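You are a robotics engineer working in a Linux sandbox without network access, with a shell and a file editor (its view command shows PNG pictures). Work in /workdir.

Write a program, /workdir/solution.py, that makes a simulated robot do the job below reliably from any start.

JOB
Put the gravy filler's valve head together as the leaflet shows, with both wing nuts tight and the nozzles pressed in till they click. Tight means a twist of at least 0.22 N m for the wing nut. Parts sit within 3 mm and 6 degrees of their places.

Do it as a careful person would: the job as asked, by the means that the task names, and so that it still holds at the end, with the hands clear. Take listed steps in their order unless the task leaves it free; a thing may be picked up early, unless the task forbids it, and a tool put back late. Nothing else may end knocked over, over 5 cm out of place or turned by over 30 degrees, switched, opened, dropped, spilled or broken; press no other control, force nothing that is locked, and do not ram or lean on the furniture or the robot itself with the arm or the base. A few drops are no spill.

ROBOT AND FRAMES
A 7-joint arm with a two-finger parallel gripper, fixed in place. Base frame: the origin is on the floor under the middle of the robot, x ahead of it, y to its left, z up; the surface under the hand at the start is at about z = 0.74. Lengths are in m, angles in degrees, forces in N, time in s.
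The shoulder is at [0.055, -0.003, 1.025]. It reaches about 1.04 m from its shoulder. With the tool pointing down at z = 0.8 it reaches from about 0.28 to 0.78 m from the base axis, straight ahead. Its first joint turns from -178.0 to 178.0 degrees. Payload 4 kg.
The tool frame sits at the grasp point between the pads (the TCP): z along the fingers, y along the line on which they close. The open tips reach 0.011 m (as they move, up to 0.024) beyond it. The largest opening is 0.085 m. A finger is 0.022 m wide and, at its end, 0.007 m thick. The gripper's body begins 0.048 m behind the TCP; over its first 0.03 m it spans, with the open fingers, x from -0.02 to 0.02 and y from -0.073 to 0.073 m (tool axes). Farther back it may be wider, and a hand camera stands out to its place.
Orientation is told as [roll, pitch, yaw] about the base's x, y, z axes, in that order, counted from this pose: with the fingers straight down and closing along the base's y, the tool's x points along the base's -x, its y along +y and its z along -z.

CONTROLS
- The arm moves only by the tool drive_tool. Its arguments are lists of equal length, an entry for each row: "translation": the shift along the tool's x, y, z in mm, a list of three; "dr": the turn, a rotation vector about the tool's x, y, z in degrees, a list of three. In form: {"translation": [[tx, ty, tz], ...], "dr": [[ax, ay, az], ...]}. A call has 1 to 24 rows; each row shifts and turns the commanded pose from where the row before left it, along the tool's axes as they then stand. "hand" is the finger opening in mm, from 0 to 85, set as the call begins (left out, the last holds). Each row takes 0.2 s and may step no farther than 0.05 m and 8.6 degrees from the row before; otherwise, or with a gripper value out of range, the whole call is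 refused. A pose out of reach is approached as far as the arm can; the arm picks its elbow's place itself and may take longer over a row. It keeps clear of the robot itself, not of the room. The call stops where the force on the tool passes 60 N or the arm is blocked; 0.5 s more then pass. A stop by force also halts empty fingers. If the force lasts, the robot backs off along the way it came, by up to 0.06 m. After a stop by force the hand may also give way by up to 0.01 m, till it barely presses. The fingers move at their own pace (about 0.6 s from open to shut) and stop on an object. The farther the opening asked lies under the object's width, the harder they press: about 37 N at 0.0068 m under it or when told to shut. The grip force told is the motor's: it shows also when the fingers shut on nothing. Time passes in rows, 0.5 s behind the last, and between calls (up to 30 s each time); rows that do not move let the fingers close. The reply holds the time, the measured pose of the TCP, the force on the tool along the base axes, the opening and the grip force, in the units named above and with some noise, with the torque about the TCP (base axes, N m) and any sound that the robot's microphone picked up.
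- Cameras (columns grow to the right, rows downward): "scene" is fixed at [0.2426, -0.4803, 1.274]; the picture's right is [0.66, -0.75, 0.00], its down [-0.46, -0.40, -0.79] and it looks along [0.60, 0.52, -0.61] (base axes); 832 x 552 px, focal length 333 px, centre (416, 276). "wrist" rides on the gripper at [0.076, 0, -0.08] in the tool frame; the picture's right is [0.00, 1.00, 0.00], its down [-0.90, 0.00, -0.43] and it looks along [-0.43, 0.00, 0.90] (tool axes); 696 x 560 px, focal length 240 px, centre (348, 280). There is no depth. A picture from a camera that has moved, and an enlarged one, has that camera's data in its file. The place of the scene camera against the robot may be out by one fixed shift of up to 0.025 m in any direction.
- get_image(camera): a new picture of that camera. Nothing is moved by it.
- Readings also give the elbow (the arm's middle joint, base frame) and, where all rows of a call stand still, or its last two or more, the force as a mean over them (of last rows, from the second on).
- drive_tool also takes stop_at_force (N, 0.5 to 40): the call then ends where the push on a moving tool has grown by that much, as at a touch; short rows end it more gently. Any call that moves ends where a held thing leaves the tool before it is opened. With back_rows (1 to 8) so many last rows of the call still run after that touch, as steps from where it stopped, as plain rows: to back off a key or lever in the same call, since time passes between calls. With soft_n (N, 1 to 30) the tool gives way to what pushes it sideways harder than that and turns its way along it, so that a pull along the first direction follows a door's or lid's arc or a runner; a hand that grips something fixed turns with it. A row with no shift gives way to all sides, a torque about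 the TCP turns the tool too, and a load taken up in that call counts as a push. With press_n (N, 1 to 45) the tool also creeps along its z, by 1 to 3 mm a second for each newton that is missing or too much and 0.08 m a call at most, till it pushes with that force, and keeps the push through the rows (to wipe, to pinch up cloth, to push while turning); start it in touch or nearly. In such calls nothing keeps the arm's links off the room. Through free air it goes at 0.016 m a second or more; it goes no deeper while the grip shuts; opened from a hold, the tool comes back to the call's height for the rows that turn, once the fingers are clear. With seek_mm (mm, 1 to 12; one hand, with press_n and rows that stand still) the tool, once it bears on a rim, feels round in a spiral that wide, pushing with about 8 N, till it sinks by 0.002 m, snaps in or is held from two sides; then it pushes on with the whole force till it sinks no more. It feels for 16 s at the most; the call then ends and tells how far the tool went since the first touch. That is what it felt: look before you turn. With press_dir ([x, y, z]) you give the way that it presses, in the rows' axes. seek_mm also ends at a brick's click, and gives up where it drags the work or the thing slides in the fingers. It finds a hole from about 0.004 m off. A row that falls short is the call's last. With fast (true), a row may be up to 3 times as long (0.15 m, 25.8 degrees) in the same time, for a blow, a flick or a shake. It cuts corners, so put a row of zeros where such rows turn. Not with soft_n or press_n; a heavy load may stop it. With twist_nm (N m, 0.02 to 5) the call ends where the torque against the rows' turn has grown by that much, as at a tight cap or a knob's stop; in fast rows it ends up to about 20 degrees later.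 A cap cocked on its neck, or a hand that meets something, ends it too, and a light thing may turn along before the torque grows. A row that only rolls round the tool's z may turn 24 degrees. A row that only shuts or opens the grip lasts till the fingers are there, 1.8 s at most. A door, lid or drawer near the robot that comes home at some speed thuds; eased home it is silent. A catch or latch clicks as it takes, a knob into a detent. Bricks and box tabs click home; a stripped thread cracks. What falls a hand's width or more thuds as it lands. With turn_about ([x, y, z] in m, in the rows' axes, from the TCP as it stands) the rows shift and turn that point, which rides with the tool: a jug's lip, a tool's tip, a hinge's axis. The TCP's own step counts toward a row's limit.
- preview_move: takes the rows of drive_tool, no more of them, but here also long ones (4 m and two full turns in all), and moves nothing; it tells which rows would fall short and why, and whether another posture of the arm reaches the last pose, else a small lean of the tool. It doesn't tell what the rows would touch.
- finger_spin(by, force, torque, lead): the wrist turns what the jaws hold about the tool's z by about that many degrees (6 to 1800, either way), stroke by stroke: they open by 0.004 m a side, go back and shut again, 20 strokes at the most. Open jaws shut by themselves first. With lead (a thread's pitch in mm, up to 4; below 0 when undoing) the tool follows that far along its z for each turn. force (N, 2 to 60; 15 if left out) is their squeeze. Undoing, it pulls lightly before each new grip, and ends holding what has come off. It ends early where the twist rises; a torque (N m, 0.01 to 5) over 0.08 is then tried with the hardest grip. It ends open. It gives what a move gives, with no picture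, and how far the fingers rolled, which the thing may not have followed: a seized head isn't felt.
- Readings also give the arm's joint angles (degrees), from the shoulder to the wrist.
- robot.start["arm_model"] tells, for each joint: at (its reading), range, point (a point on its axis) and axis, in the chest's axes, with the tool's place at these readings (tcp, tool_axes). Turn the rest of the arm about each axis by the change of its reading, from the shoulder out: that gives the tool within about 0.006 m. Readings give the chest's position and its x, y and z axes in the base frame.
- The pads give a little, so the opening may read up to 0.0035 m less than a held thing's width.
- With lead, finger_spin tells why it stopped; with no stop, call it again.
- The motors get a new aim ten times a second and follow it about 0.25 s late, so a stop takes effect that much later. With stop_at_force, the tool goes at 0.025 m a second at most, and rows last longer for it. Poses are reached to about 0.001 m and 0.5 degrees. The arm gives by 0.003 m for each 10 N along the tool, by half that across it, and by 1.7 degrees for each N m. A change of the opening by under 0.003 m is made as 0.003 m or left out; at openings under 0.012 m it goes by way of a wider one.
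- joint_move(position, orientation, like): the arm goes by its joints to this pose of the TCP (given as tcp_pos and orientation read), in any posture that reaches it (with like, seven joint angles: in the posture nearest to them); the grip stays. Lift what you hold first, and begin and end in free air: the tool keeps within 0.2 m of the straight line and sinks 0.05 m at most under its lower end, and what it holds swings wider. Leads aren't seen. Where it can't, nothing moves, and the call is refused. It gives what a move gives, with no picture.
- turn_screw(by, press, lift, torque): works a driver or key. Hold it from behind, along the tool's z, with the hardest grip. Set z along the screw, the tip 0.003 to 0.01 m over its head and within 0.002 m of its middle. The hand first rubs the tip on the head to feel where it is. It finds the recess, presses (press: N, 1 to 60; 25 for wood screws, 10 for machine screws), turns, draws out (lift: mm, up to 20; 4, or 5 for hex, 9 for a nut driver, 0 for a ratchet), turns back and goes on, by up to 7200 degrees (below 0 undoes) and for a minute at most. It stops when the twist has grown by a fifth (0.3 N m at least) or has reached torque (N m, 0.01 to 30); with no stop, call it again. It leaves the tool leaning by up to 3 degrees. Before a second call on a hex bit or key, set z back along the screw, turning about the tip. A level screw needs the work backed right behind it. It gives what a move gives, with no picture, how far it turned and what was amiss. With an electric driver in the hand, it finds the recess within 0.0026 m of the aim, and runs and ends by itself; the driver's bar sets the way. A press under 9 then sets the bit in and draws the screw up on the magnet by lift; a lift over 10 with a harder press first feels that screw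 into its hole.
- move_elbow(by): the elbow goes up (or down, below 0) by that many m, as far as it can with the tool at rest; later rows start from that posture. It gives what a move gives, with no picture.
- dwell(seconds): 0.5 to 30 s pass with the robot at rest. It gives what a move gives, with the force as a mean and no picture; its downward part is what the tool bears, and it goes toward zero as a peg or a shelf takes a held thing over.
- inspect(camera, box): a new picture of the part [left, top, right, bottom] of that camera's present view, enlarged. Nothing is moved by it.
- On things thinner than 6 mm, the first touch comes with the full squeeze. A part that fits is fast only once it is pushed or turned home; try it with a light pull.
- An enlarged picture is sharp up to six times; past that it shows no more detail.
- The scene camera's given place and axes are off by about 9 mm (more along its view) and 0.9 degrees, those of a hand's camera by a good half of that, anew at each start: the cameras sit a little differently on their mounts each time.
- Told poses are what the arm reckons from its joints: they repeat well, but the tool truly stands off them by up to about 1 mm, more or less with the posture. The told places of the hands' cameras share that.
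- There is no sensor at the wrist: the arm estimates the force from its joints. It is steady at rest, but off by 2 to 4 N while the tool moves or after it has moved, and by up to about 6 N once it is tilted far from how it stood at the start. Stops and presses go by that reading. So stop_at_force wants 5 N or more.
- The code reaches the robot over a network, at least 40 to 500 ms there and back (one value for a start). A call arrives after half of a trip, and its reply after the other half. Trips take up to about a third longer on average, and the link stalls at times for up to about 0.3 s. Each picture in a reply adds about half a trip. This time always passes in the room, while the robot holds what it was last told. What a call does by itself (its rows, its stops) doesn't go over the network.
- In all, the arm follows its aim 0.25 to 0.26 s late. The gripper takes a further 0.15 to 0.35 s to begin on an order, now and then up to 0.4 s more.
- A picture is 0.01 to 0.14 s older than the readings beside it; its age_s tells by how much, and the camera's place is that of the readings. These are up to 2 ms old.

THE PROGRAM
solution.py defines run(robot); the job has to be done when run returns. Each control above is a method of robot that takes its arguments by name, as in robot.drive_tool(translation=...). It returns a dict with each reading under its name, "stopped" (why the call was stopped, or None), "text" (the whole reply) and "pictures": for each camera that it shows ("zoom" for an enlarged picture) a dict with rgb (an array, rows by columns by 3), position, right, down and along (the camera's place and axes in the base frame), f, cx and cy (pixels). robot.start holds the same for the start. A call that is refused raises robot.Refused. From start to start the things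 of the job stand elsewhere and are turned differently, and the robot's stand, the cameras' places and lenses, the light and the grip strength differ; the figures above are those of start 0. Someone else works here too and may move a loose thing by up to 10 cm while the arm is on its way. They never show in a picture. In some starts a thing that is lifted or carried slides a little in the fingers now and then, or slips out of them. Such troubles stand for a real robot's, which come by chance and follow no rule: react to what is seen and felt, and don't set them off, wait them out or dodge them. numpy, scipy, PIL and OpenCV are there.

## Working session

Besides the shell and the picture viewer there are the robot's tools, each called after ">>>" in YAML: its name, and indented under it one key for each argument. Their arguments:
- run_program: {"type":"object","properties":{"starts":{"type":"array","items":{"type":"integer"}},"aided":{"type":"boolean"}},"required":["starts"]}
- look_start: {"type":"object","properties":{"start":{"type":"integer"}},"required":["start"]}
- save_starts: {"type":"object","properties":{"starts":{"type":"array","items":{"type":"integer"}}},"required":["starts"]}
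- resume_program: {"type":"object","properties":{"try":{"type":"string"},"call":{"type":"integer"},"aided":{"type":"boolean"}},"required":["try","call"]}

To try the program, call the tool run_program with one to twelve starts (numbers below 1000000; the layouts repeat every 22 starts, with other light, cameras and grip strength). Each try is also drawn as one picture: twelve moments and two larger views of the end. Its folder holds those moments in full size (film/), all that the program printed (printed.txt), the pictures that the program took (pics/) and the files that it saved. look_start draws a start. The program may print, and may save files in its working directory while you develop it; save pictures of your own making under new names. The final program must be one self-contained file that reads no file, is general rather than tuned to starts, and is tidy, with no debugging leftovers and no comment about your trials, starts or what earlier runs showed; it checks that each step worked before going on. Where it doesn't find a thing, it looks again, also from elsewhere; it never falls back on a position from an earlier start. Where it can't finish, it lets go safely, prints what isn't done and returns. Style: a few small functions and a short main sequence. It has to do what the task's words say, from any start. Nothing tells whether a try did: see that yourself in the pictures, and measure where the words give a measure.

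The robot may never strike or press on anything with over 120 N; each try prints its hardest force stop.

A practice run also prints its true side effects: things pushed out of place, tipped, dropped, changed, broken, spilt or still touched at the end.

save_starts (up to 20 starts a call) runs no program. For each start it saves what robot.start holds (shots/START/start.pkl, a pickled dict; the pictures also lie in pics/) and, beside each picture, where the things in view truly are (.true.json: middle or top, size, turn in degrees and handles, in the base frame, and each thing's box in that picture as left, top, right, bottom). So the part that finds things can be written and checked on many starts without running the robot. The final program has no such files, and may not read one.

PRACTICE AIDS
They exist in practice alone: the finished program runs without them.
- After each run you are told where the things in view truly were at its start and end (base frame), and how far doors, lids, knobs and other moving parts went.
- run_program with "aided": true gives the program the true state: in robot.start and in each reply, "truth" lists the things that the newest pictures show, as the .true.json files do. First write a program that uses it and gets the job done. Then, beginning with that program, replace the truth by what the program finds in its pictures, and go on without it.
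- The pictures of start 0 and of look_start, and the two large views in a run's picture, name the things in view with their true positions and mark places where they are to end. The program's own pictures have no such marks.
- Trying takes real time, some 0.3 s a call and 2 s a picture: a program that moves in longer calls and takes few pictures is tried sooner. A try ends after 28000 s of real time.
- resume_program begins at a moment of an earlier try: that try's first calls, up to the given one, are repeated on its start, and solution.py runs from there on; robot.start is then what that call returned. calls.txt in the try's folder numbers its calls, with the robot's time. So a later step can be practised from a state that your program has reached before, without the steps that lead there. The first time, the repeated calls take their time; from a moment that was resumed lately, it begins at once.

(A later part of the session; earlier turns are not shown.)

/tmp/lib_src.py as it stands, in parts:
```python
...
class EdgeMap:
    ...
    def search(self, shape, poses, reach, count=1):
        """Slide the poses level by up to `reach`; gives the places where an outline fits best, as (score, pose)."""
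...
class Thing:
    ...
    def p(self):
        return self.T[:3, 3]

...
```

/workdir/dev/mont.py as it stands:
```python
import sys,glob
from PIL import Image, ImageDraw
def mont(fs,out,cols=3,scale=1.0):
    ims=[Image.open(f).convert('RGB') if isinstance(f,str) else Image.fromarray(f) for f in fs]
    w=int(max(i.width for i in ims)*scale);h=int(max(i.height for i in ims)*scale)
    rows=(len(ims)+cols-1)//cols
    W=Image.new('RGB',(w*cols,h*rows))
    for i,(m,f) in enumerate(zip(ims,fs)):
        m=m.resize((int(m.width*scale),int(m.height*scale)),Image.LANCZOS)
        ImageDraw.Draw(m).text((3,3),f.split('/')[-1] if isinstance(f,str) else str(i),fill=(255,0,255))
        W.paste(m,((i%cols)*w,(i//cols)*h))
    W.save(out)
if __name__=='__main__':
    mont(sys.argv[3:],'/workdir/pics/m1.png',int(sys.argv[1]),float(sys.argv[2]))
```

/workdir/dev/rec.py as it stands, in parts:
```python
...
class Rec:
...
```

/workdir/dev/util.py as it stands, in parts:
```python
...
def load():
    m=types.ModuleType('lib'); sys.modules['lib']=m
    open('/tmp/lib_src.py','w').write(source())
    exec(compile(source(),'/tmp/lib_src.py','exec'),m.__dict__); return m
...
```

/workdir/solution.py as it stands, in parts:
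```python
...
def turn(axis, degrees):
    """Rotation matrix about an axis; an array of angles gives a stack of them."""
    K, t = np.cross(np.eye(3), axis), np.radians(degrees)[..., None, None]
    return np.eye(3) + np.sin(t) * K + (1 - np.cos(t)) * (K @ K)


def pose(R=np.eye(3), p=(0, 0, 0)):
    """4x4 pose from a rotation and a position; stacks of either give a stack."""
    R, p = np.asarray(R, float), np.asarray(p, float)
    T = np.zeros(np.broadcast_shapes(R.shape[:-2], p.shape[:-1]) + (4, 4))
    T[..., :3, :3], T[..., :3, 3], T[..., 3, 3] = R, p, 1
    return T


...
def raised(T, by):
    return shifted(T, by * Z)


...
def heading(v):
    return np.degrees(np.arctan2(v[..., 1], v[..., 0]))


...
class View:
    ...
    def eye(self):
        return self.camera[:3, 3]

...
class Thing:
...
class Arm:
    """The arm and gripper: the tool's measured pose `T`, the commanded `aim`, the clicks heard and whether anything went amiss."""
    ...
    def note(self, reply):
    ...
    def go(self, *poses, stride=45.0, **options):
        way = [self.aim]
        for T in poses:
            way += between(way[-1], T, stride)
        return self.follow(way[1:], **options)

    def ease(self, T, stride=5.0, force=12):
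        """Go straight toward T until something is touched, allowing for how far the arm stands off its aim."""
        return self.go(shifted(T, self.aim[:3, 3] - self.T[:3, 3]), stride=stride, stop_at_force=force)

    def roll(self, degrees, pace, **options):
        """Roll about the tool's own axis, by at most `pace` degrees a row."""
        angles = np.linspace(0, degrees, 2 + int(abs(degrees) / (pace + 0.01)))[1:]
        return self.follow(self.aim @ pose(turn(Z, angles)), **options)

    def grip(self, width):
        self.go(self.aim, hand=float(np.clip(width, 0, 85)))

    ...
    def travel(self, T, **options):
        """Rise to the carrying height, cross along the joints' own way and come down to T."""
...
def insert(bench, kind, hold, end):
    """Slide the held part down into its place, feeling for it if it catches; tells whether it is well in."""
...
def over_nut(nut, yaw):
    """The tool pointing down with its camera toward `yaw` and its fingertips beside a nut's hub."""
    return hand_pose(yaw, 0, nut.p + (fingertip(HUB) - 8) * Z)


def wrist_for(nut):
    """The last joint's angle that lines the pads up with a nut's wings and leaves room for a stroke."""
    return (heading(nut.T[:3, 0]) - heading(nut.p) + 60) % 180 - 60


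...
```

View /workdir/pics/m1.png

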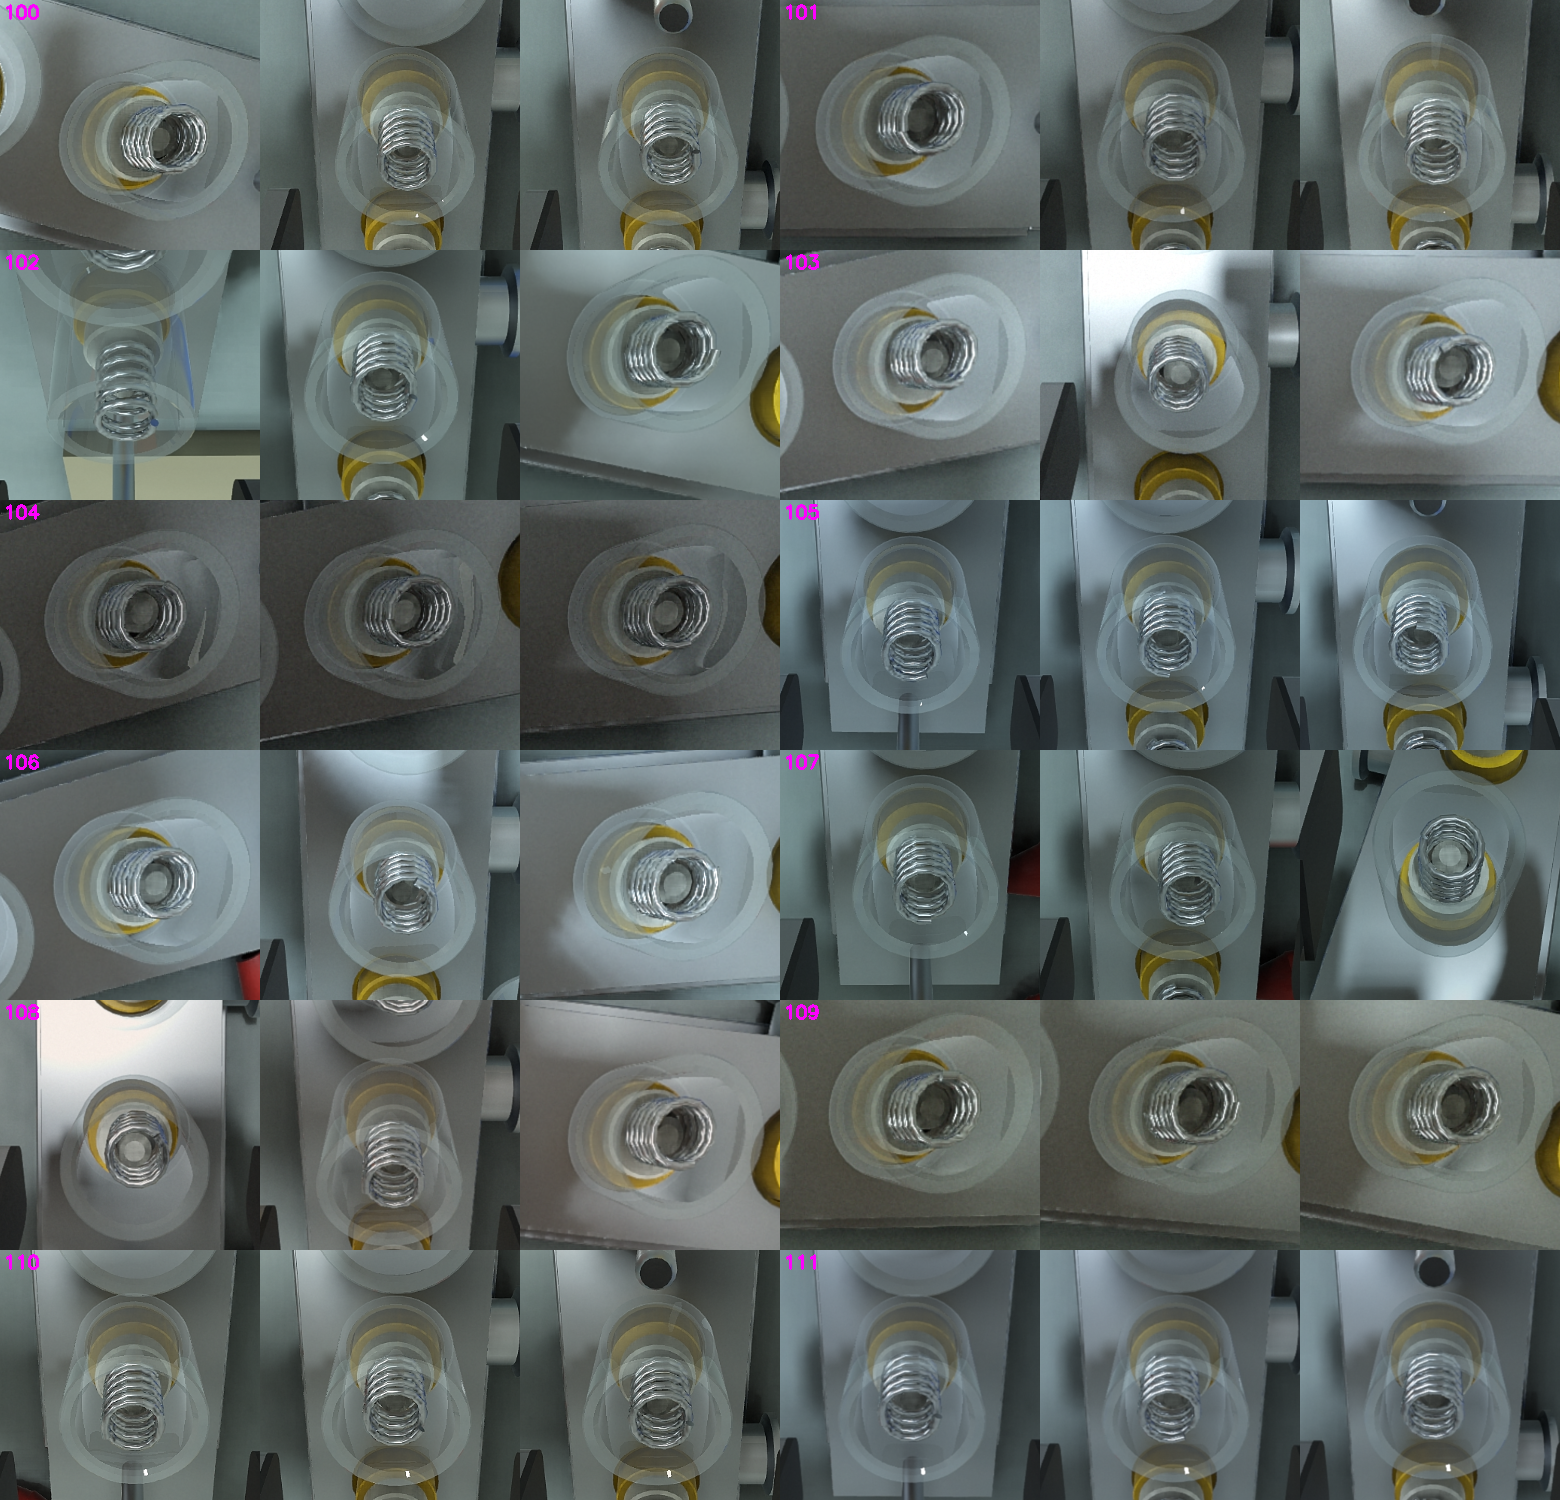

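```bash
cd /workdir && python3 - <<'E'
import glob,re,numpy as np
n=0
for d in sorted(glob.glob('runs/02[0-7]_start*')):
    try: L=open(d+'/log.txt').read().split('\n'); T=open(d+'/trace.txt').read().split('\n')
    except: continue
    n+=1
    for t in T:
        if 'left the tool' in t:
            c=int(t.split()[0]); p=np.array(eval(re.search(r'p(\[.*?\])',t).group(1)))
            prev=[l for l in L if 'FIND' in l and int(l.split()[0][1:])<=c][-1]; kind=re.search(r'FIND (.*?) \[',prev).group(1)
            plan=[l for l in L if ' plan ' in l and int(l.split()[0][1:])<=c][-1]
            before=[np.array(eval(re.search(r'(\[.*?\])',l).group(1))) for l in L if 'FIND '+kind in l and int(l.split()[0][1:])>c]
            print(d[5:],c,kind,plan.split()[3],'at',p.round(), re.search(r'row \d+',t).group(0),'later finds',[b.round().tolist() for b in before][:3])
print(n)
E
```

```text
020_start1 563 wing nut 42.3 at [549. 205. 876.] row 3 later finds []
020_start1 744 wing nut 42.3 at [550.  -7. 875.] row 14 later finds []
023_start26 351 spring 17.4 at [503. 185. 930.] row 11 later finds [[584.0, 291.0, 767.0], [420.0, 253.0, 749.0], [480.0, 285.0, 749.0]]
023_start26 402 spring 17.4 at [428. 266. 820.] row 10 later finds [[480.0, 285.0, 749.0], [745.0, 63.0, 753.0]]
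023_start26 507 sight tube 40 at [ 624. -160.  933.] row 18 later finds [[771.0, -257.0, 765.0], [649.0, -419.0, 761.0], [633.0, -197.0, 783.0]]
023_start26 774 wing nut 14 at [766. -76. 930.] row 11 later finds [[787.0, 71.0, 753.0], [787.0, 71.0, 753.0], [787.0, 71.0, 753.0]]
023_start29 600 wing nut 18.7 at [ 417. -344.  786.] row 5 later finds [[416.0, -344.0, 753.0]]
023_start29 972 nozzle 25 at [ 446. -218.  801.] row 5 later finds [[457.0, -249.0, 753.0]]
023_start36 763 cover 48 at [634. -40. 772.] row 7 later finds [[634.0, 8.0, 747.0]]
023_start39 397 spring 17.4 at [608. 259. 813.] row 8 later finds [[670.0, 495.0, 771.0], [519.0, 293.0, 753.0], [670.0, 495.0, 771.0]]
023_start39 413 spring 17.4 at [667. 489. 847.] row 11 later finds [[519.0, 293.0, 753.0], [670.0, 495.0, 771.0], [609.0, 266.0, 753.0]]
023_start44 231 poppet 24 at [496. 134. 929.] row 14 later finds [[442.0, 84.0, 759.0], [613.0, 169.0, 753.0]]
023_start44 926 nozzle 25 at [436.  -9. 928.] row 4 later finds [[676.0, -175.0, 753.0], [423.0, 218.0, 753.0], [499.0, -154.0, 753.0]]
024_start26 829 wing nut 18.7 at [516. 180. 930.] row 9 later finds [[508.0, 182.0, 752.0], [405.0, 368.0, 753.0]]
024_start26 1275 nozzle 25 at [ 456. -266.  798.] row 6 later finds [[435.0, -160.0, 753.0], [457.0, -275.0, 753.0]]
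024_start31 249 valve seat 30 at [587.  69. 930.] row 17 later finds [[574.0, 246.0, 773.0], [470.0, -188.0, 751.0], [527.0, -152.0, 751.0]]
024_start31 308 valve seat 30 at [ 543. -152.  931.] row 24 later finds [[527.0, -152.0, 751.0]]
024_start54 308 poppet 24 at [ 476. -107.  929.] row 9 later finds [[474.0, -51.0, 753.0]]
024_start54 696 cover 48 at [709. -10. 799.] row 5 later finds [[709.0, -10.0, 759.0]]
024_start54 862 wing nut 18.7 at [416. 344. 809.] row 9 later finds [[371.0, 420.0, 753.0]]
024_start54 1239 nozzle 25 at [ 566. -246.  931.] row 9 later finds [[824.0, -241.0, 753.0], [414.0, -218.0, 753.0], [481.0, -416.0, 753.0]]
024_start57 582 spring 17.4 at [548.  29. 834.] row 1 later finds [[522.0, 78.0, 792.0], [398.0, 366.0, 755.0], [538.0, 15.0, 795.0]]
024_start60 379 spring 17.4 at [624.  58. 932.] row 7 later finds [[626.0, 50.0, 749.0], [550.0, -7.0, 793.0], [777.0, 175.0, 753.0]]
025_start63 589 wing nut 10.3 at [498. 267. 930.] row 24 later finds [[525.0, -320.0, 754.0], [465.0, 305.0, 750.0], [425.0, 335.0, 753.0]]
025_start63 1021 nozzle 25 at [612.  16. 818.] row 10 later finds [[785.0, -252.0, 753.0], [615.0, 22.0, 753.0], [418.0, -319.0, 753.0]]
025_start69 982 nozzle 25 at [ 516. -438.  932.] row 6 later finds [[559.0, -438.0, 752.0], [414.0, -335.0, 752.0]]
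025_start79 387 sight tube 40 at [ 660. -229.  838.] row 9 later finds [[534.0, -399.0, 765.0], [611.0, -391.0, 765.0], [660.0, -228.0, 783.0]]
025_start81 164 valve seat 30 at [461. 320. 802.] row 6 later finds [[565.0, 220.0, 769.0], [461.0, 322.0, 751.0]]
025_start81 495 wing nut 10.3 at [ 700. -347.  835.] row 10 later finds [[498.0, -346.0, 750.0], [397.0, 371.0, 753.0], [709.0, -340.0, 768.0]]
025_start81 562 wing nut 10.3 at [ 705. -318.  816.] row 6 later finds [[714.0, -331.0, 768.0], [440.0, -304.0, 753.0]]
027_start88 163 valve seat 30 at [741. 154. 825.] row 10 later finds [[487.0, 420.0, 751.0], [749.0, 171.0, 751.0]]
027_start94 188 valve seat 30 at [605. 126. 930.] row 6 later finds [[497.0, 166.0, 752.0]]
027_start94 339 poppet 10 at [402. 368. 798.] row 7 later finds [[412.0, 341.0, 753.0]]
027_start94 574 wing nut 42.3 at [412. 354. 930.] row 6 later finds [[487.0, -232.0, 750.0], [395.0, 419.0, 753.0]]
027_start96 535 wing nut 42.3 at [ 579. -243.  927.] row 13 later finds [[549.0, -246.0, 753.0], [549.0, -246.0, 753.0], [649.0, -528.0, 753.0]]
027_start96 595 wing nut 14 at [ 581. -460.  960.] row 8 later finds [[588.0, -433.0, 768.0], [413.0, 321.0, 753.0]]
027_start96 981 nozzle 44 at [437. 201. 929.] row 2 later finds [[399.0, -425.0, 753.0], [670.0, -253.0, 753.0], [435.0, -213.0, 753.0]]
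027_start96 1006 nozzle 25 at [ 475. -130.  928.] row 15 later finds [[670.0, -253.0, 753.0], [435.0, -213.0, 753.0], [486.0, -52.0, 753.0]]
55
```

```bash
cd /workdir && for d in runs/027_start*; do echo $d $(grep ' press ' $d/log.txt | awk '{print $3 $4}') $(grep -c 'snap\|click' $d/trace.txt); done; grep -B1 -A1 'torque' runs/027_start99/trace.txt | cut -c1-330 | tail -12; grep -h "stopped" runs/02[57]_start*/trace.txt | sed 's/.*stopped/stopped/; s/[0-9.]\+/N/g' | sort | uniq -c | sort -rn | cut -c1-250
```

```text
runs/027_start84 True1 True2 True3 3
runs/027_start86 True1 True2 True3 3
runs/027_start87 True1 True2 True3 3
runs/027_start88 True1 True2 True3 3
runs/027_start90 True1 True2 True3 3
runs/027_start93 True1 True2 True3 3
runs/027_start94 0
runs/027_start95 True1 True2 True3 3
runs/027_start96 True1 True2 True3 3
runs/027_start97 True1 True2 True3 3
runs/027_start98 True1 True2 True3 3
runs/027_start99 True1 True2 True3 3
--
784 w2003 t1518 drive_tool {'translation': 1} p[550.0, -55.9, 870.2] o[-0.3, 0.0, -172.9] F[0.8, 0.7, 4.4] M[-0.16, 0.21, 0.21] w18.8 g31.2 q[-44, 66, -85, 90, 66, 85, -36] 
785 w2022 t1524 drive_tool {'translation': 24, 'twist_nm': 0.5} p[550.1, -56.3, 869.2] o[-0.2, 0.1, 98.8] F[0.0, 0.1, 0.4] M[-0.17, 0.0, 0.24] w18.0 g28.7 q[-42, 56, -70, 91, 55, 73, -118] stopped in row 20: the torque grew by the amount asked; the commanded pose is now the measured one
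786 w2024 t1525 drive_tool {'translation': 1, 'hand': 56.0} p[550.2, -56.3, 869.2] o[-0.2, 0.1, 98.8] F[-0.1, 0.7, 0.3] M[-0.18, -0.06, 0.15] w56.0 g0.0 q[-42, 56, -70, 91, 55, 73, -118] 
--
793 w2036 t1537 drive_tool {'translation': 1} p[549.8, 155.9, 869.3] o[0.0, 0.1, -139.6] F[-0.1, 0.5, 3.7] M[-0.28, 0.04, 0.61] w18.4 g32.1 q[-18, 69, -86, 86, 69, 88, -26] 
794 w2039 t1538 drive_tool {'translation': 24, 'twist_nm': 0.5} p[549.9, 156.1, 869.3] o[0.0, 0.1, -140.9] F[0.8, 1.4, 1.7] M[-0.21, 0.07, 0.3] w18.4 g31.6 q[-18, 68, -86, 86, 68, 88, -27] stopped in row 2: the torque grew by the amount asked; the commanded pose is now the measured one
795 w2041 t1540 drive_tool {'translation': 1, 'hand': 56.0} p[549.9, 156.1, 869.2] o[0.0, 0.1, -140.9] F[0.3, 1.1, 1.1] M[-0.2, 0.06, 0.18] w56.4 g0.1 q[-18, 68, -86, 86, 68, 88, -27] 
--
802 w2054 t1550 drive_tool {'translation': 1} p[549.8, -54.9, 870.0] o[0.0, 0.1, -80.2] F[-3.0, 0.7, 3.1] M[-0.26, 0.09, 0.3] w18.0 g31.4 q[-44, 74, -95, 90, 74, 95, 52] 
803 w2061 t1553 drive_tool {'translation': 24, 'twist_nm': 0.5} p[550.0, -55.4, 870.0] o[-0.1, 0.1, -94.1] F[-0.4, 0.6, 1.7] M[-0.17, 0.1, 0.32] w18.0 g32.5 q[-44, 73, -93, 90, 72, 93, 39] stopped in row 4: the torque grew by the amount asked; the commanded pose is now the measured one
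804 w2065 t1554 drive_tool {'translation': 1, 'hand': 56.0} p[550.0, -55.4, 870.0] o[-0.1, 0.1, -94.6] F[0.6, 0.8, 1.6] M[-0.13, 0.07, 0.17] w56.4 g0.1 q[-44, 73, -93, 90, 72, 93, 38] 
    291 stopped in row N: the force on the tool changed by as much as was asked; the commanded pose now lies on the row's line, as far along as the tool got
     88 stopped in row N: the torque grew by the amount asked; the commanded pose is now the measured one
     23 stopped in row N: it sank and bears again, or is held from two sides; the commanded pose is now the measured one
     15 stopped in row N: the held thing left the tool; the commanded pose is now the measured one
```

```bash
cd /workdir && cat dev/rec.py dev/util.py dev/full.py; cat > dev/twist.py <<'E'
import sys; sys.path.insert(0,'/workdir/dev')
import numpy as np
from util import load
from rec import Rec
NUTS=[((306,-550,853.3),-3),((94,-550,853.3),-156)]
def run(robot):
    m=load(); r=Rec(robot); arm=m.Arm(r)
    for p,yaw in NUTS:
        nut=m.Thing(m.NUT,m.pose(m.turn(m.Z,yaw),p)); w=m.wrist_for(nut); T=m.over_nut(nut,m.heading(nut.p)+w)
        arm.travel(m.raised(T,30),hand=m.SPAN); arm.ease(T)
        print('open',r.dwell(seconds=1)['wrist_torque'])
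        arm.grip(m.HUB-10); y0=None
        for i in range(22):
            rep=r.dwell(seconds=1); arm.note(rep); y=m.heading(arm.T[:3,0]); y0=y if y0 is None else y0
            print(i,'asked',round(0.5*i,1),'turned',round((y0-y+180)%360-180,2),'Mz',rep['wrist_torque'][2],'w',round(arm.width,1))
            if i==0: base=rep['wrist_torque'][2]
            if rep['wrist_torque'][2]-base>0.42: break
            arm.roll(0.5,1)
        arm.grip(m.SPAN); print('open',r.dwell(seconds=1)['wrist_torque']); arm.go(m.raised(arm.aim,60))
E
cp dev/twist.py solution.py
```

```text
import time,pickle,sys
import numpy as np
class Rec:
    "robot proxy: logs every call to trace.txt"
    def __init__(s,r): s._r=r; s.start=r.start; s.Refused=r.Refused; s.f=open('trace.txt','w'); s.n=0; s.t0=time.time()
    def __getattr__(s,k):
        fn=getattr(s._r,k)
        def call(**kw):
            s.n+=1; r=fn(**kw)
            a={x:(len(y) if x=='translation' else np.round(y,2).tolist() if not isinstance(y,str) else y) for x,y in kw.items() if x!='dr'}
            if 'tcp_pos' in r:
                extra=[l for l in r['text'].split('\n') if l.split(':')[0] not in ('time_s','tcp_pos','orientation','contact_force','wrist_torque','width','gripper_force','joint angles','elbow','chest position','chest axes','mean force',"joints allow a turn about the tool's z of",'') and len(l)<300]
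                s.f.write(f"{s.n} w{time.time()-s.t0:.0f} t{r['time_s']:.0f} {k} {a} p{np.round(1000*np.array(r['tcp_pos']),1).tolist()} o{r['orientation']} F{r['contact_force']} M{r['wrist_torque']} w{r['width']*1000:.1f} g{r['gripper_force']} q{np.round(r['joint angles']).astype(int).tolist()} {' | '.join(extra)}\n")
            else: s.f.write(f"{s.n} w{time.time()-s.t0:.0f} {k} {a} {r.get('text','')[:200] if k=='preview_move' else ''}\n")
            s.f.flush(); return r
        return call
import glob,pickle,sys,types,time
import numpy as np, cv2
sys.path.insert(0,'/workdir/dev')
from mont import mont
np.set_printoptions(precision=2,suppress=True,linewidth=200)
def source(): return ''.join(open(f).read() for f in sorted(glob.glob('/workdir/src/*.py')))
def load():
    m=types.ModuleType('lib'); sys.modules['lib']=m
    open('/tmp/lib_src.py','w').write(source())
    exec(compile(source(),'/tmp/lib_src.py','exec'),m.__dict__); return m
def draw(view,items,zoom=1,crop=None,gamma=1):
    im=cv2.resize(view.rgb,None,fx=zoom,fy=zoom,interpolation=cv2.INTER_CUBIC)
    if gamma!=1: im=(255*(im/255)**gamma).astype(np.uint8)
    for it in items:
        shape,T=it[:2]; col=it[2] if len(it)>2 else (255,0,255)
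        P,D,w=(a[0] for a in shape.outline(T[None],view.eye))
        for p,ww in zip((view.project(P)+0.5)*zoom-0.5,w):
            if ww>0.1 and abs(p).max()<9000: cv2.circle(im,(int(p[0]*16),int(p[1]*16)),12,col,-1,cv2.LINE_AA,4)
        if len(it)>3:
            p=view.project(T[:3,3])*zoom
            if abs(p).max()<9000: cv2.putText(im,it[3],(int(p[0])+12,int(p[1])-12),0,0.45,col,1,cv2.LINE_AA)
    if crop is not None:
        c=view.project(crop[0])*zoom; h=int(crop[1]*view.scale(crop[0])*zoom)
        im=cv2.getRectSubPix(im,(2*h,2*h),(float(c[0]),float(c[1])))
        if len(crop)>2: im=cv2.resize(im,(crop[2],crop[2]),interpolation=cv2.INTER_AREA)
    return im
import json
def runpics(d,pat='zoom'):
    out=[]
    for f in sorted(glob.glob(f'/workdir/runs/{d}/pics/*{pat}.png')):
        p=json.load(open(f[:-4]+'.json')); p['rgb']=cv2.imread(f)[...,::-1].copy(); out.append(p)
    return out
class FakeCam:
    pass
def offline_cam(m,d):
    c=object.__new__(m.Camera); c.error=np.eye(4)
    s=int(d.split('start')[1]); st=pickle.load(open(f'/workdir/shots/{s}/start.pkl','rb'))
    a=m.Arm(types.SimpleNamespace(start=st)); c.__init__(a); return c
import os
def dataset(m,s):
    d=[x for x in glob.glob(f'/workdir/runs/*_start{s}') if os.path.exists(x+'/data.pkl')][0]
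    D=pickle.load(open(d+'/data.pkl','rb')); cam=offline_cam(m,os.path.basename(d)); cam.error=D['error']; cam.mount=D['mount']
    def view(i):
        tag,p,w,T=D['log'][i]; return cam.view({**p,'rgb':cv2.imdecode(p['rgb'],1)},w)
    D['view']=view; D['cam']=cam
    D['idx']=lambda name:[i for i,l in enumerate(D['log']) if l[0]==name or (isinstance(l[0],tuple) and l[0][0]==name)]
    return D
def furniture(m,s):
    f=pickle.load(open('/workdir/dev/furn.pkl','rb'))[s]; Th=m.Thing
    return [Th(m.BODY,f['body']),Th(m.LEAFLET,f['leaflet']),Th(m.COVER,f['cover']),Th(m.MOUNTING,f['body']),Th(m.BOARDS[0],f['b0']),Th(m.BOARDS[1],f['b1']),Th(m.REST,f['rest'])]
import sys; sys.path.insert(0,'/workdir/dev')
from live import setup
def run(robot):
    m,r=setup(robot)
    try: m.run(r)
    finally:
        import resource,time; m.say('END cpu',round(time.process_time()),'MB',resource.getrusage(0).ru_maxrss//1024)
```

```bash
cd /workdir && sed -i 's/    m=load(); r=Rec(robot); arm=m.Arm(r)/    m=load(); r=Rec(robot); m.Arm.bias=lambda s,j:np.eye(4); arm=m.Arm(r)/' dev/twist.py && cp dev/twist.py solution.py
```

```text
(no output)
```

>>> resume_program:
  try: "028_start100"
  call: 1021
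  aided: false

```text
start 100: the program ran to its end; ended at 2245 s after 104 calls; force stops 0; side effects: none; picture: runs/029_start100/film.png
truly, at the start (base frame, m): valve seat middle [0.347, -0.615, 0.751], turned -37.0 degrees; valve seat middle [0.383, -0.548, 0.755], turned 87.0 degrees; valve seat middle [0.585, -0.473, 0.751], turned 165.0 degrees; poppet middle [0.31, -0.739, 0.759], turned 12.0 degrees; poppet middle [0.24, -0.504, 0.759], turned 121.0 degrees; poppet middle [0.331, -0.79, 0.759], turned 62.0 degrees; spring middle [0.346, -0.658, 0.753], turned -83.0 degrees; spring middle [0.25, -0.626, 0.753], turned 150.0 degrees; spring middle [0.407, -0.593, 0.753], turned 54.0 degrees; sight tube middle [-0.267, -0.549, 0.76], turned 86.0 degrees; sight tube middle [0.124, -0.457, 0.765], turned 153.0 degrees; sight tube middle [-0.071, -0.686, 0.783], turned -88.0 degrees; head cover middle [0.2, -0.675, 0.758], turned -180.0 degrees; wing nut middle [-0.047, -0.769, 0.749], turned -113.0 degrees; wing nut middle [-0.112, -0.762, 0.752], turned 46.0 degrees; nozzle middle [0.194, -0.392, 0.752], turned 65.0 degrees
truly, at the end (base frame, m): head cover middle [0.2, -0.549, 0.835], turned -180.0 degrees; wing nut middle [0.306, -0.55, 0.853], turned -2.0 degrees; wing nut middle [0.094, -0.55, 0.853], turned -156.0 degrees; nozzle middle [0.256, -0.549, 0.853], turned 172.0 degrees; nozzle middle [0.2, -0.549, 0.853], turned 150.0 degrees; nozzle middle [0.144, -0.549, 0.853], turned 31.0 degrees; cover rest middle [0.2, -0.675, 0.746], turned -180.0 degrees; drying board middle [-0.1, -0.63, 0.749], turned -180.0 degrees; leaflet middle [0.188, -0.926, 0.873], turned 179.0 degrees
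open [-0.17, 0.11, 0.03]
0 asked 0.0 turned 0.0 Mz -0.05 w 18.9
1 asked 0.5 turned 0.0 Mz -0.02 w 18.9
2 asked 1.0 turned 0.7 Mz 0.03 w 18.9
3 asked 1.5 turned 1.2 Mz -0.01 w 18.9
4 asked 2.0 turned 1.7 Mz -0.01 w 18.9
5 asked 2.5 turned 2.2 Mz -0.05 w 18.9
6 asked 3.0 turned 2.7 Mz 0.0 w 18.9
7 asked 3.5 turned 3.2 Mz -0.04 w 18.9
8 asked 4.0 turned 3.8 Mz -0.04 w 18.9
9 asked 4.5 turned 4.3 Mz 0.01 w 18.9
10 asked 5.0 turned 4.9 Mz 0.02 w 18.9
11 asked 5.5 turned 5.4 Mz 0.04 w 18.9
12 asked 6.0 turned 6.0 Mz -0.05 w 18.9
13 asked 6.5 turned 6.6 Mz 0.03 w 18.9
14 asked 7.0 turned 6.6 Mz -0.04 w 18.9
15 asked 7.5 turned 7.2 Mz -0.02 w 18.9
16 asked 8.0 turned 7.8 Mz -0.02 w 18.9
17 asked 8.5 turned 8.4 Mz -0.03 w 18.9
18 asked 9.0 turned 9.0 Mz 0.01 w 18.9
19 asked 9.5 turned 9.6 Mz -0.03 w 18.9
20 asked 10.0 turned 9.7 Mz -0.03 w 18.9
21 asked 10.5 turned 10.3 Mz -0.05 w 18.5
open [-0.15, -0.1, 0.07]
open [0.47, 0.1, 0.03]
0 asked 0.0 turned 0.0 Mz 0.01 w 18.9
1 asked 0.5 turned 0.4 Mz 0.11 w 18.9
2 asked 1.0 turned 1.1 Mz 0.09 w 18.9
3 asked 1.5 turned 1.5 Mz 0.1 w 18.9
4 asked 2.0 turned 1.9 Mz 0.09 w 18.9
5 asked 2.5 turned 2.6 Mz 0.09 w 18.9
6 asked 3.0 turned 3.0 Mz 0.08 w 18.9
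7 asked 3.5 turned 3.5 Mz 0.11 w 18.9
8 asked 4.0 turned 4.2 Mz 0.14 w 18.9
9 asked 4.5 turned 4.6 Mz 0.11 w 18.9
10 asked 5.0 turned 5.1 Mz 0.13 w 18.9
11 asked 5.5 turned 5.6 Mz 0.14 w 18.9
12 asked 6.0 turned 6.1 Mz 0.12 w 18.9
13 asked 6.5 turned 6.6 Mz 0.12 w 18.9
14 asked 7.0 turned 7.1 Mz 0.08 w 18.9
15 asked 7.5 turned 7.7 Mz 0.08 w 18.9
16 asked 8.0 turned 8.2 Mz 0.11 w 18.9
17 asked 8.5 turned 8.7 Mz 0.13 w 18.9
18 asked 9.0 turned 9.3 Mz 0.09 w 18.9
19 asked 9.5 turned 9.8 Mz 0.11 w 18.9
20 asked 10.0 turned 10.4 Mz 0.08 w 18.9
21 asked 10.5 turned 10.9 Mz 0.04 w 18.5
open [-0.08, 0.17, 0.12]
```

```bash
cd /workdir && python3 - <<'E'
s=open('dev/twist.py').read()
s=s.replace("arm.grip(m.HUB-10); y0=None","arm.grip(m.HUB-10); y0=m.heading(arm.T[:3,0]); arm.roll(20,5)")
s=s.replace("range(22)","range(40)").replace("round(0.5*i,1)","20+i").replace("arm.roll(0.5,1)","arm.roll(1,1)").replace(">0.42",">0.4")
s=s.replace("print(i,'asked',20+i,'turned',round((y0-y+180)%360-180,2),'Mz',rep['wrist_torque'][2],'w',round(arm.width,1))","print(f\"{(y0-y+180)%360-180:.1f}:{rep['wrist_torque'][2]}\",end=' ')")
open('dev/twist.py','w').write(s)
E
cp dev/twist.py solution.py
```

```text
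(no output)
```

>>> resume_program:
  try: "028_start100"
  call: 1021
  aided: false

```text
start 100: the program ran to its end; ended at 2236 s after 94 calls; force stops 0; side effects: none; picture: runs/030_start100/film.png
truly, at the start (base frame, m): valve seat middle [0.347, -0.615, 0.751], turned -37.0 degrees; valve seat middle [0.383, -0.548, 0.755], turned 87.0 degrees; valve seat middle [0.585, -0.473, 0.751], turned 165.0 degrees; poppet middle [0.31, -0.739, 0.759], turned 12.0 degrees; poppet middle [0.24, -0.504, 0.759], turned 121.0 degrees; poppet middle [0.331, -0.79, 0.759], turned 62.0 degrees; spring middle [0.346, -0.658, 0.753], turned -83.0 degrees; spring middle [0.25, -0.626, 0.753], turned 150.0 degrees; spring middle [0.407, -0.593, 0.753], turned 54.0 degrees; sight tube middle [-0.267, -0.549, 0.76], turned 86.0 degrees; sight tube middle [0.124, -0.457, 0.765], turned 153.0 degrees; sight tube middle [-0.071, -0.686, 0.783], turned -88.0 degrees; head cover middle [0.2, -0.675, 0.758], turned -180.0 degrees; wing nut middle [-0.047, -0.769, 0.749], turned -113.0 degrees; wing nut middle [-0.112, -0.762, 0.752], turned 46.0 degrees; nozzle middle [0.194, -0.392, 0.752], turned 65.0 degrees
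truly, at the end (base frame, m): head cover middle [0.2, -0.549, 0.835], turned -180.0 degrees; wing nut middle [0.306, -0.55, 0.853], turned -3.0 degrees; wing nut middle [0.094, -0.55, 0.853], turned -172.0 degrees; nozzle middle [0.256, -0.549, 0.853], turned 172.0 degrees; nozzle middle [0.2, -0.549, 0.853], turned 150.0 degrees; nozzle middle [0.144, -0.549, 0.853], turned 31.0 degrees; cover rest middle [0.2, -0.675, 0.746], turned -180.0 degrees; drying board middle [-0.1, -0.63, 0.749], turned -180.0 degrees; leaflet middle [0.188, -0.926, 0.873], turned 179.0 degrees
open [-0.18, 0.17, 0.04]
20.0:-0.1 20.9:-0.05 21.8:-0.04 22.7:0.08 23.5:0.17 24.4:0.15 25.5:0.14 26.5:0.11 27.5:0.13 28.2:0.09 29.4:0.14 30.0:0.37 open [0.05, 0.15, -0.08]
open [0.24, 0.0, 0.07]
20.2:-0.18 21.0:-0.1 21.9:-0.03 22.8:-0.11 23.6:-0.08 24.8:-0.1 25.7:-0.11 26.8:-0.03 27.8:-0.06 28.5:-0.12 29.7:-0.08 30.8:-0.12 31.7:-0.09 32.5:0.01 33.7:-0.08 34.5:-0.08 35.8:0.07 36.3:-0.04 37.6:-0.04 38.6:0.01 39.7:-0.07 40.6:0.04 41.6:0.07 42.6:0.04 43.7:0.06 44.7:0.15 45.5:0.3 open [0.12, 0.13, -0.02]
```

```bash
cd /workdir && cat > dev/twist.py <<'E'
import sys; sys.path.insert(0,'/workdir/dev')
import numpy as np
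from util import load
from rec import Rec
NUTS=[((94,-550,853.3),-156),((306,-550,853.3),-3)]
def run(robot):
    m=load(); r=Rec(robot); m.Arm.bias=lambda s,j:np.eye(4); arm=m.Arm(r)
    def truth(p):
        T=r.get_image(camera='wrist')['truth']
        t=min((t for t in T if 'nut' in t['name']),key=lambda t:np.linalg.norm(1000*np.array(t['centre'])-p)); return t
    for p,yaw in NUTS:
        nut=m.Thing(m.NUT,m.pose(m.turn(m.Z,yaw),p)); w=m.wrist_for(nut); T=m.over_nut(nut,m.heading(nut.p)+w)
        arm.travel(m.raised(T,30),hand=m.SPAN); print(truth(p)); arm.ease(T)
        arm.grip(m.HUB-10); y0=m.heading(arm.T[:3,0]); asked=[0]
        def step(d):
            arm.roll(d,5); asked[0]+=d; a=arm.reply['wrist_torque'][2]
            rep=r.dwell(seconds=0.6); y=(y0-rep['orientation'][2]+360)%360-180
            print(f"{asked[0]:.0f}/{asked[0]-y:.1f}:{a}/{rep['wrist_torque'][2]}",end=' '); return rep['wrist_torque'][2]
        def sweep(d,n,lim):
            base=np.mean([step(d) for _ in range(3)])
            for i in range(n):
                if abs(step(d)-base)>lim: break
            t=truth(p); print('\n   TRUE',t['centre'],t.get('turn'),t.get('yaw'))
        step(16); sweep(2,40,0.65)
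        step(-45); sweep(-2,32,1.5)
        step(45); sweep(2,50,0.65)
        arm.grip(m.SPAN); arm.go(m.raised(arm.aim,60))
E
cp dev/twist.py solution.py
```

```text
(no output)
```

>>> resume_program:
  try: "028_start100"
  call: 1021
  aided: true

```text
start 100: the program ran to its end; ended at 2496 s after 348 calls; force stops 0; side effects: none; picture: runs/031_start100/film.png
truly, at the start (base frame, m): valve seat middle [0.347, -0.615, 0.751], turned -37.0 degrees; valve seat middle [0.383, -0.548, 0.755], turned 87.0 degrees; valve seat middle [0.585, -0.473, 0.751], turned 165.0 degrees; poppet middle [0.31, -0.739, 0.759], turned 12.0 degrees; poppet middle [0.24, -0.504, 0.759], turned 121.0 degrees; poppet middle [0.331, -0.79, 0.759], turned 62.0 degrees; spring middle [0.346, -0.658, 0.753], turned -83.0 degrees; spring middle [0.25, -0.626, 0.753], turned 150.0 degrees; spring middle [0.407, -0.593, 0.753], turned 54.0 degrees; sight tube middle [-0.267, -0.549, 0.76], turned 86.0 degrees; sight tube middle [0.124, -0.457, 0.765], turned 153.0 degrees; sight tube middle [-0.071, -0.686, 0.783], turned -88.0 degrees; head cover middle [0.2, -0.675, 0.758], turned -180.0 degrees; wing nut middle [-0.047, -0.769, 0.749], turned -113.0 degrees; wing nut middle [-0.112, -0.762, 0.752], turned 46.0 degrees; nozzle middle [0.194, -0.392, 0.752], turned 65.0 degrees
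truly, at the end (base frame, m): head cover middle [0.2, -0.549, 0.835], turned -180.0 degrees; wing nut middle [0.306, -0.55, 0.853], turned 21.0 degrees; wing nut middle [0.094, -0.55, 0.853], turned 176.0 degrees; nozzle middle [0.256, -0.549, 0.853], turned 172.0 degrees; nozzle middle [0.2, -0.549, 0.853], turned 150.0 degrees; nozzle middle [0.144, -0.549, 0.853], turned 31.0 degrees; cover rest middle [0.2, -0.675, 0.746], turned -180.0 degrees; drying board middle [0.533, -0.647, 0.749], turned -176.0 degrees; leaflet middle [0.188, -0.926, 0.873], turned 179.0 degrees
-0.5:-0.26/-0.13 35/-0.9:-0.43/-0.3 33/-1.0:-0.63/-0.58 31/-1.2:-0.7/-0.57 29/-1.2:-0.7/-0.58 27/-1.1:-0.67/-0.46 25/-1.1:-0.66/-0.39 23/-1.0:-0.58/-0.57 21/-1.1:-0.61/-0.47 19/-1.0:-0.59/-0.38 17/-1.3:-0.57/-0.47 15/-1.0:-0.65/-0.41 13/-1.2:-0.46/-0.58 11/-0.9:-0.47/-0.34 9/-1.0:-0.33/-0.37 7/-1.0:-0.48/-0.21 5/-0.9:-0.47/-0.23 3/-0.8:-0.42/-0.25 1/-0.9:-0.29/-0.19 -1/-1.0:-0.28/-0.27 -3/-0.8:-0.2/-0.09 -5/-0.9:-0.31/-0.13 -7/-0.8:-0.27/-0.24 -9/-0.7:-0.39/-0.19 -11/-0.6:-0.22/-0.13 -13/-0.8:-0.3/-0.19 -15/-0.6:-0.31/-0.13 
   TRUE [0.094, -0.55, 0.853] None -171.0
30/-0.3:-0.08/-0.09 32/-0.3:-0.14/-0.16 34/-0.1:-0.21/-0.26 36/0.2:-0.13/-0.16 38/0.1:-0.08/-0.1 40/0.1:0.03/0.01 42/0.5:0.05/0.01 44/0.2:0.2/0.07 46/0.7:0.16/0.11 48/0.6:0.48/0.42 50/0.7:0.42/0.31 52/0.4:0.5/0.35 54/0.5:0.39/0.27 56/0.5:0.29/0.32 58/0.5:0.39/0.42 60/0.7:0.5/0.46 
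   TRUE [0.094, -0.55, 0.853] None 176.0
{'name': 'wing nut', 'centre': [0.306, -0.55, 0.853], 'size': [0.042, 0.019, 0.025], 'yaw': -2.0, 'tilt': 0, 'foot_top_z': [0.841, 0.866]}
16/-0.6:0.1/0.05 18/-0.3:-0.01/-0.1 20/-0.2:-0.02/-0.07 22/-0.2:0.02/-0.02 24/0.0:0.03/-0.02 26/0.4:0.11/-0.01 28/0.5:0.13/0.07 30/0.3:0.21/0.26 32/0.7:0.64/0.43 34/1.1:0.9/0.67 
   TRUE [0.306, -0.55, 0.853] None -3.0
-11/-0.3:-0.11/-0.06 -13/-0.3:-0.01/0.01 -15/0.0:-0.02/0.05 -17/-0.3:0.05/0.15 -19/-0.2:0.13/0.28 -21/-0.3:-0.05/-0.01 -23/-0.4:-0.1/-0.08 -25/-0.6:-0.23/-0.12 -27/-0.7:-0.23/-0.17 -29/-0.6:-0.38/-0.28 -31/-0.8:-0.58/-0.47 -33/-1.2:-0.8/-0.78 -35/-1.6:-1.06/-0.95 -37/-1.8:-1.08/-0.9 -39/-1.6:-1.04/-0.98 -41/-1.7:-1.0/-0.96 -43/-1.3:-0.88/-0.71 -45/-1.4:-0.87/-0.6 -47/-1.4:-0.78/-0.53 -49/-1.3:-0.74/-0.68 -51/-1.1:-0.62/-0.51 -53/-1.2:-0.65/-0.61 -55/-1.0:-0.66/-0.48 -57/-0.7:-0.58/-0.37 -59/-0.6:-0.5/-0.42 -61/-0.6:-0.42/-0.31 -63/-0.7:-0.49/-0.35 -65/-0.8:-0.35/-0.28 -67/-0.4:-0.33/-0.21 -69/-0.6:-0.26/-0.16 -71/-0.3:-0.24/-0.12 -73/-0.5:-0.16/-0.07 -75/-0.5:-0.23/-0.1 -77/-0.5:-0.19/-0.07 -79/-0.5:-0.23/-0.16 -81/-0.5:-0.23/-0.17 
   TRUE [0.306, -0.55, 0.853] None 49.0
-36/-0.3:-0.01/-0.03 -34/-0.3:-0.02/-0.08 -32/-0.2:-0.03/-0.08 -30/-0.1:-0.05/-0.06 -28/-0.1:-0.06/-0.08 -26/-0.3:-0.07/-0.06 -24/-0.1:-0.07/-0.15 -22/-0.1:0.04/-0.01 -20/-0.1:0.08/0.02 -18/0.0:0.19/0.08 -16/0.2:0.24/0.14 -14/0.2:0.31/0.22 -12/0.2:0.35/0.21 -10/0.3:0.42/0.25 -8/0.4:0.39/0.26 -6/0.2:0.37/0.21 -4/0.2:0.4/0.24 -2/0.2:0.37/0.26 0/0.2:0.51/0.35 2/0.2:0.45/0.48 4/0.6:0.61/0.53 6/0.7:0.61/0.5 8/0.9:0.69/0.68 
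   TRUE [0.306, -0.55, 0.853] None 21.0
```

```bash
cd /workdir; head -8 runs/031_start100/printed.txt
```

```text
{'name': 'wing nut', 'centre': [0.094, -0.55, 0.853], 'size': [0.042, 0.019, 0.025], 'yaw': -156.0, 'tilt': 0, 'foot_top_z': [0.841, 0.866]}
16/-0.1:0.09/0.06 18/-0.1:0.13/0.12 20/-0.2:0.15/0.13 22/0.1:0.26/0.2 24/0.2:0.25/0.19 26/0.3:0.36/0.21 28/0.3:0.39/0.23 30/0.3:0.45/0.27 32/0.3:0.53/0.31 34/0.1:0.54/0.37 36/0.5:0.47/0.32 38/0.2:0.41/0.25 40/0.4:0.54/0.41 42/0.4:0.42/0.35 44/0.2:0.43/0.48 46/0.5:0.59/0.42 48/0.4:0.53/0.47 50/0.5:0.53/0.41 52/0.5:0.43/0.2 54/0.6:0.42/0.27 56/0.6:0.31/0.25 58/0.6:0.36/0.23 60/0.7:0.39/0.28 62/0.5:0.39/0.47 64/0.8:0.41/0.51 66/0.8:0.58/0.4 68/0.9:0.57/0.37 70/1.0:0.54/0.43 72/0.8:0.47/0.59 74/0.8:0.76/0.55 76/0.9:0.65/0.44 78/0.9:0.63/0.63 80/1.1:0.67/0.59 82/1.0:0.55/0.43 84/1.0:0.72/0.43 86/1.0:0.74/0.61 88/1.1:0.81/0.69 90/1.2:0.81/0.52 92/1.1:0.9/0.66 94/1.2:0.69/0.79 96/1.4:0.87/0.66 98/1.3:0.97/0.66 100/1.1:0.97/0.87 
   TRUE [0.094, -0.55, 0.853] None 137.0
55/-0.2:0.12/0.18 53/-0.1:0.12/0.15 51/-0.1:0.15/0.22 49/-0.0:0.23/0.29 47/-0.1:0.09/0.16 45/-0.1:-0.05/0.01 43/-0.3:-0.04/-0.02 41/-0.6:-0.18/-0.1 39/-0.7:-0.19/-0.09 37/-0.5:-0.26/-0.13 35/-0.9:-0.43/-0.3 33/-1.0:-0.63/-0.58 31/-1.2:-0.7/-0.57 29/-1.2:-0.7/-0.58 27/-1.1:-0.67/-0.46 25/-1.1:-0.66/-0.39 23/-1.0:-0.58/-0.57 21/-1.1:-0.61/-0.47 19/-1.0:-0.59/-0.38 17/-1.3:-0.57/-0.47 15/-1.0:-0.65/-0.41 13/-1.2:-0.46/-0.58 11/-0.9:-0.47/-0.34 9/-1.0:-0.33/-0.37 7/-1.0:-0.48/-0.21 5/-0.9:-0.47/-0.23 3/-0.8:-0.42/-0.25 1/-0.9:-0.29/-0.19 -1/-1.0:-0.28/-0.27 -3/-0.8:-0.2/-0.09 -5/-0.9:-0.31/-0.13 -7/-0.8:-0.27/-0.24 -9/-0.7:-0.39/-0.19 -11/-0.6:-0.22/-0.13 -13/-0.8:-0.3/-0.19 -15/-0.6:-0.31/-0.13 
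   TRUE [0.094, -0.55, 0.853] None -171.0
30/-0.3:-0.08/-0.09 32/-0.3:-0.14/-0.16 34/-0.1:-0.21/-0.26 36/0.2:-0.13/-0.16 38/0.1:-0.08/-0.1 40/0.1:0.03/0.01 42/0.5:0.05/0.01 44/0.2:0.2/0.07 46/0.7:0.16/0.11 48/0.6:0.48/0.42 50/0.7:0.42/0.31 52/0.4:0.5/0.35 54/0.5:0.39/0.27 56/0.5:0.29/0.32 58/0.5:0.39/0.42 60/0.7:0.5/0.46 
   TRUE [0.094, -0.55, 0.853] None 176.0
{'name': 'wing nut', 'centre': [0.306, -0.55, 0.853], 'size': [0.042, 0.019, 0.025], 'yaw': -2.0, 'tilt': 0, 'foot_top_z': [0.841, 0.866]}
```

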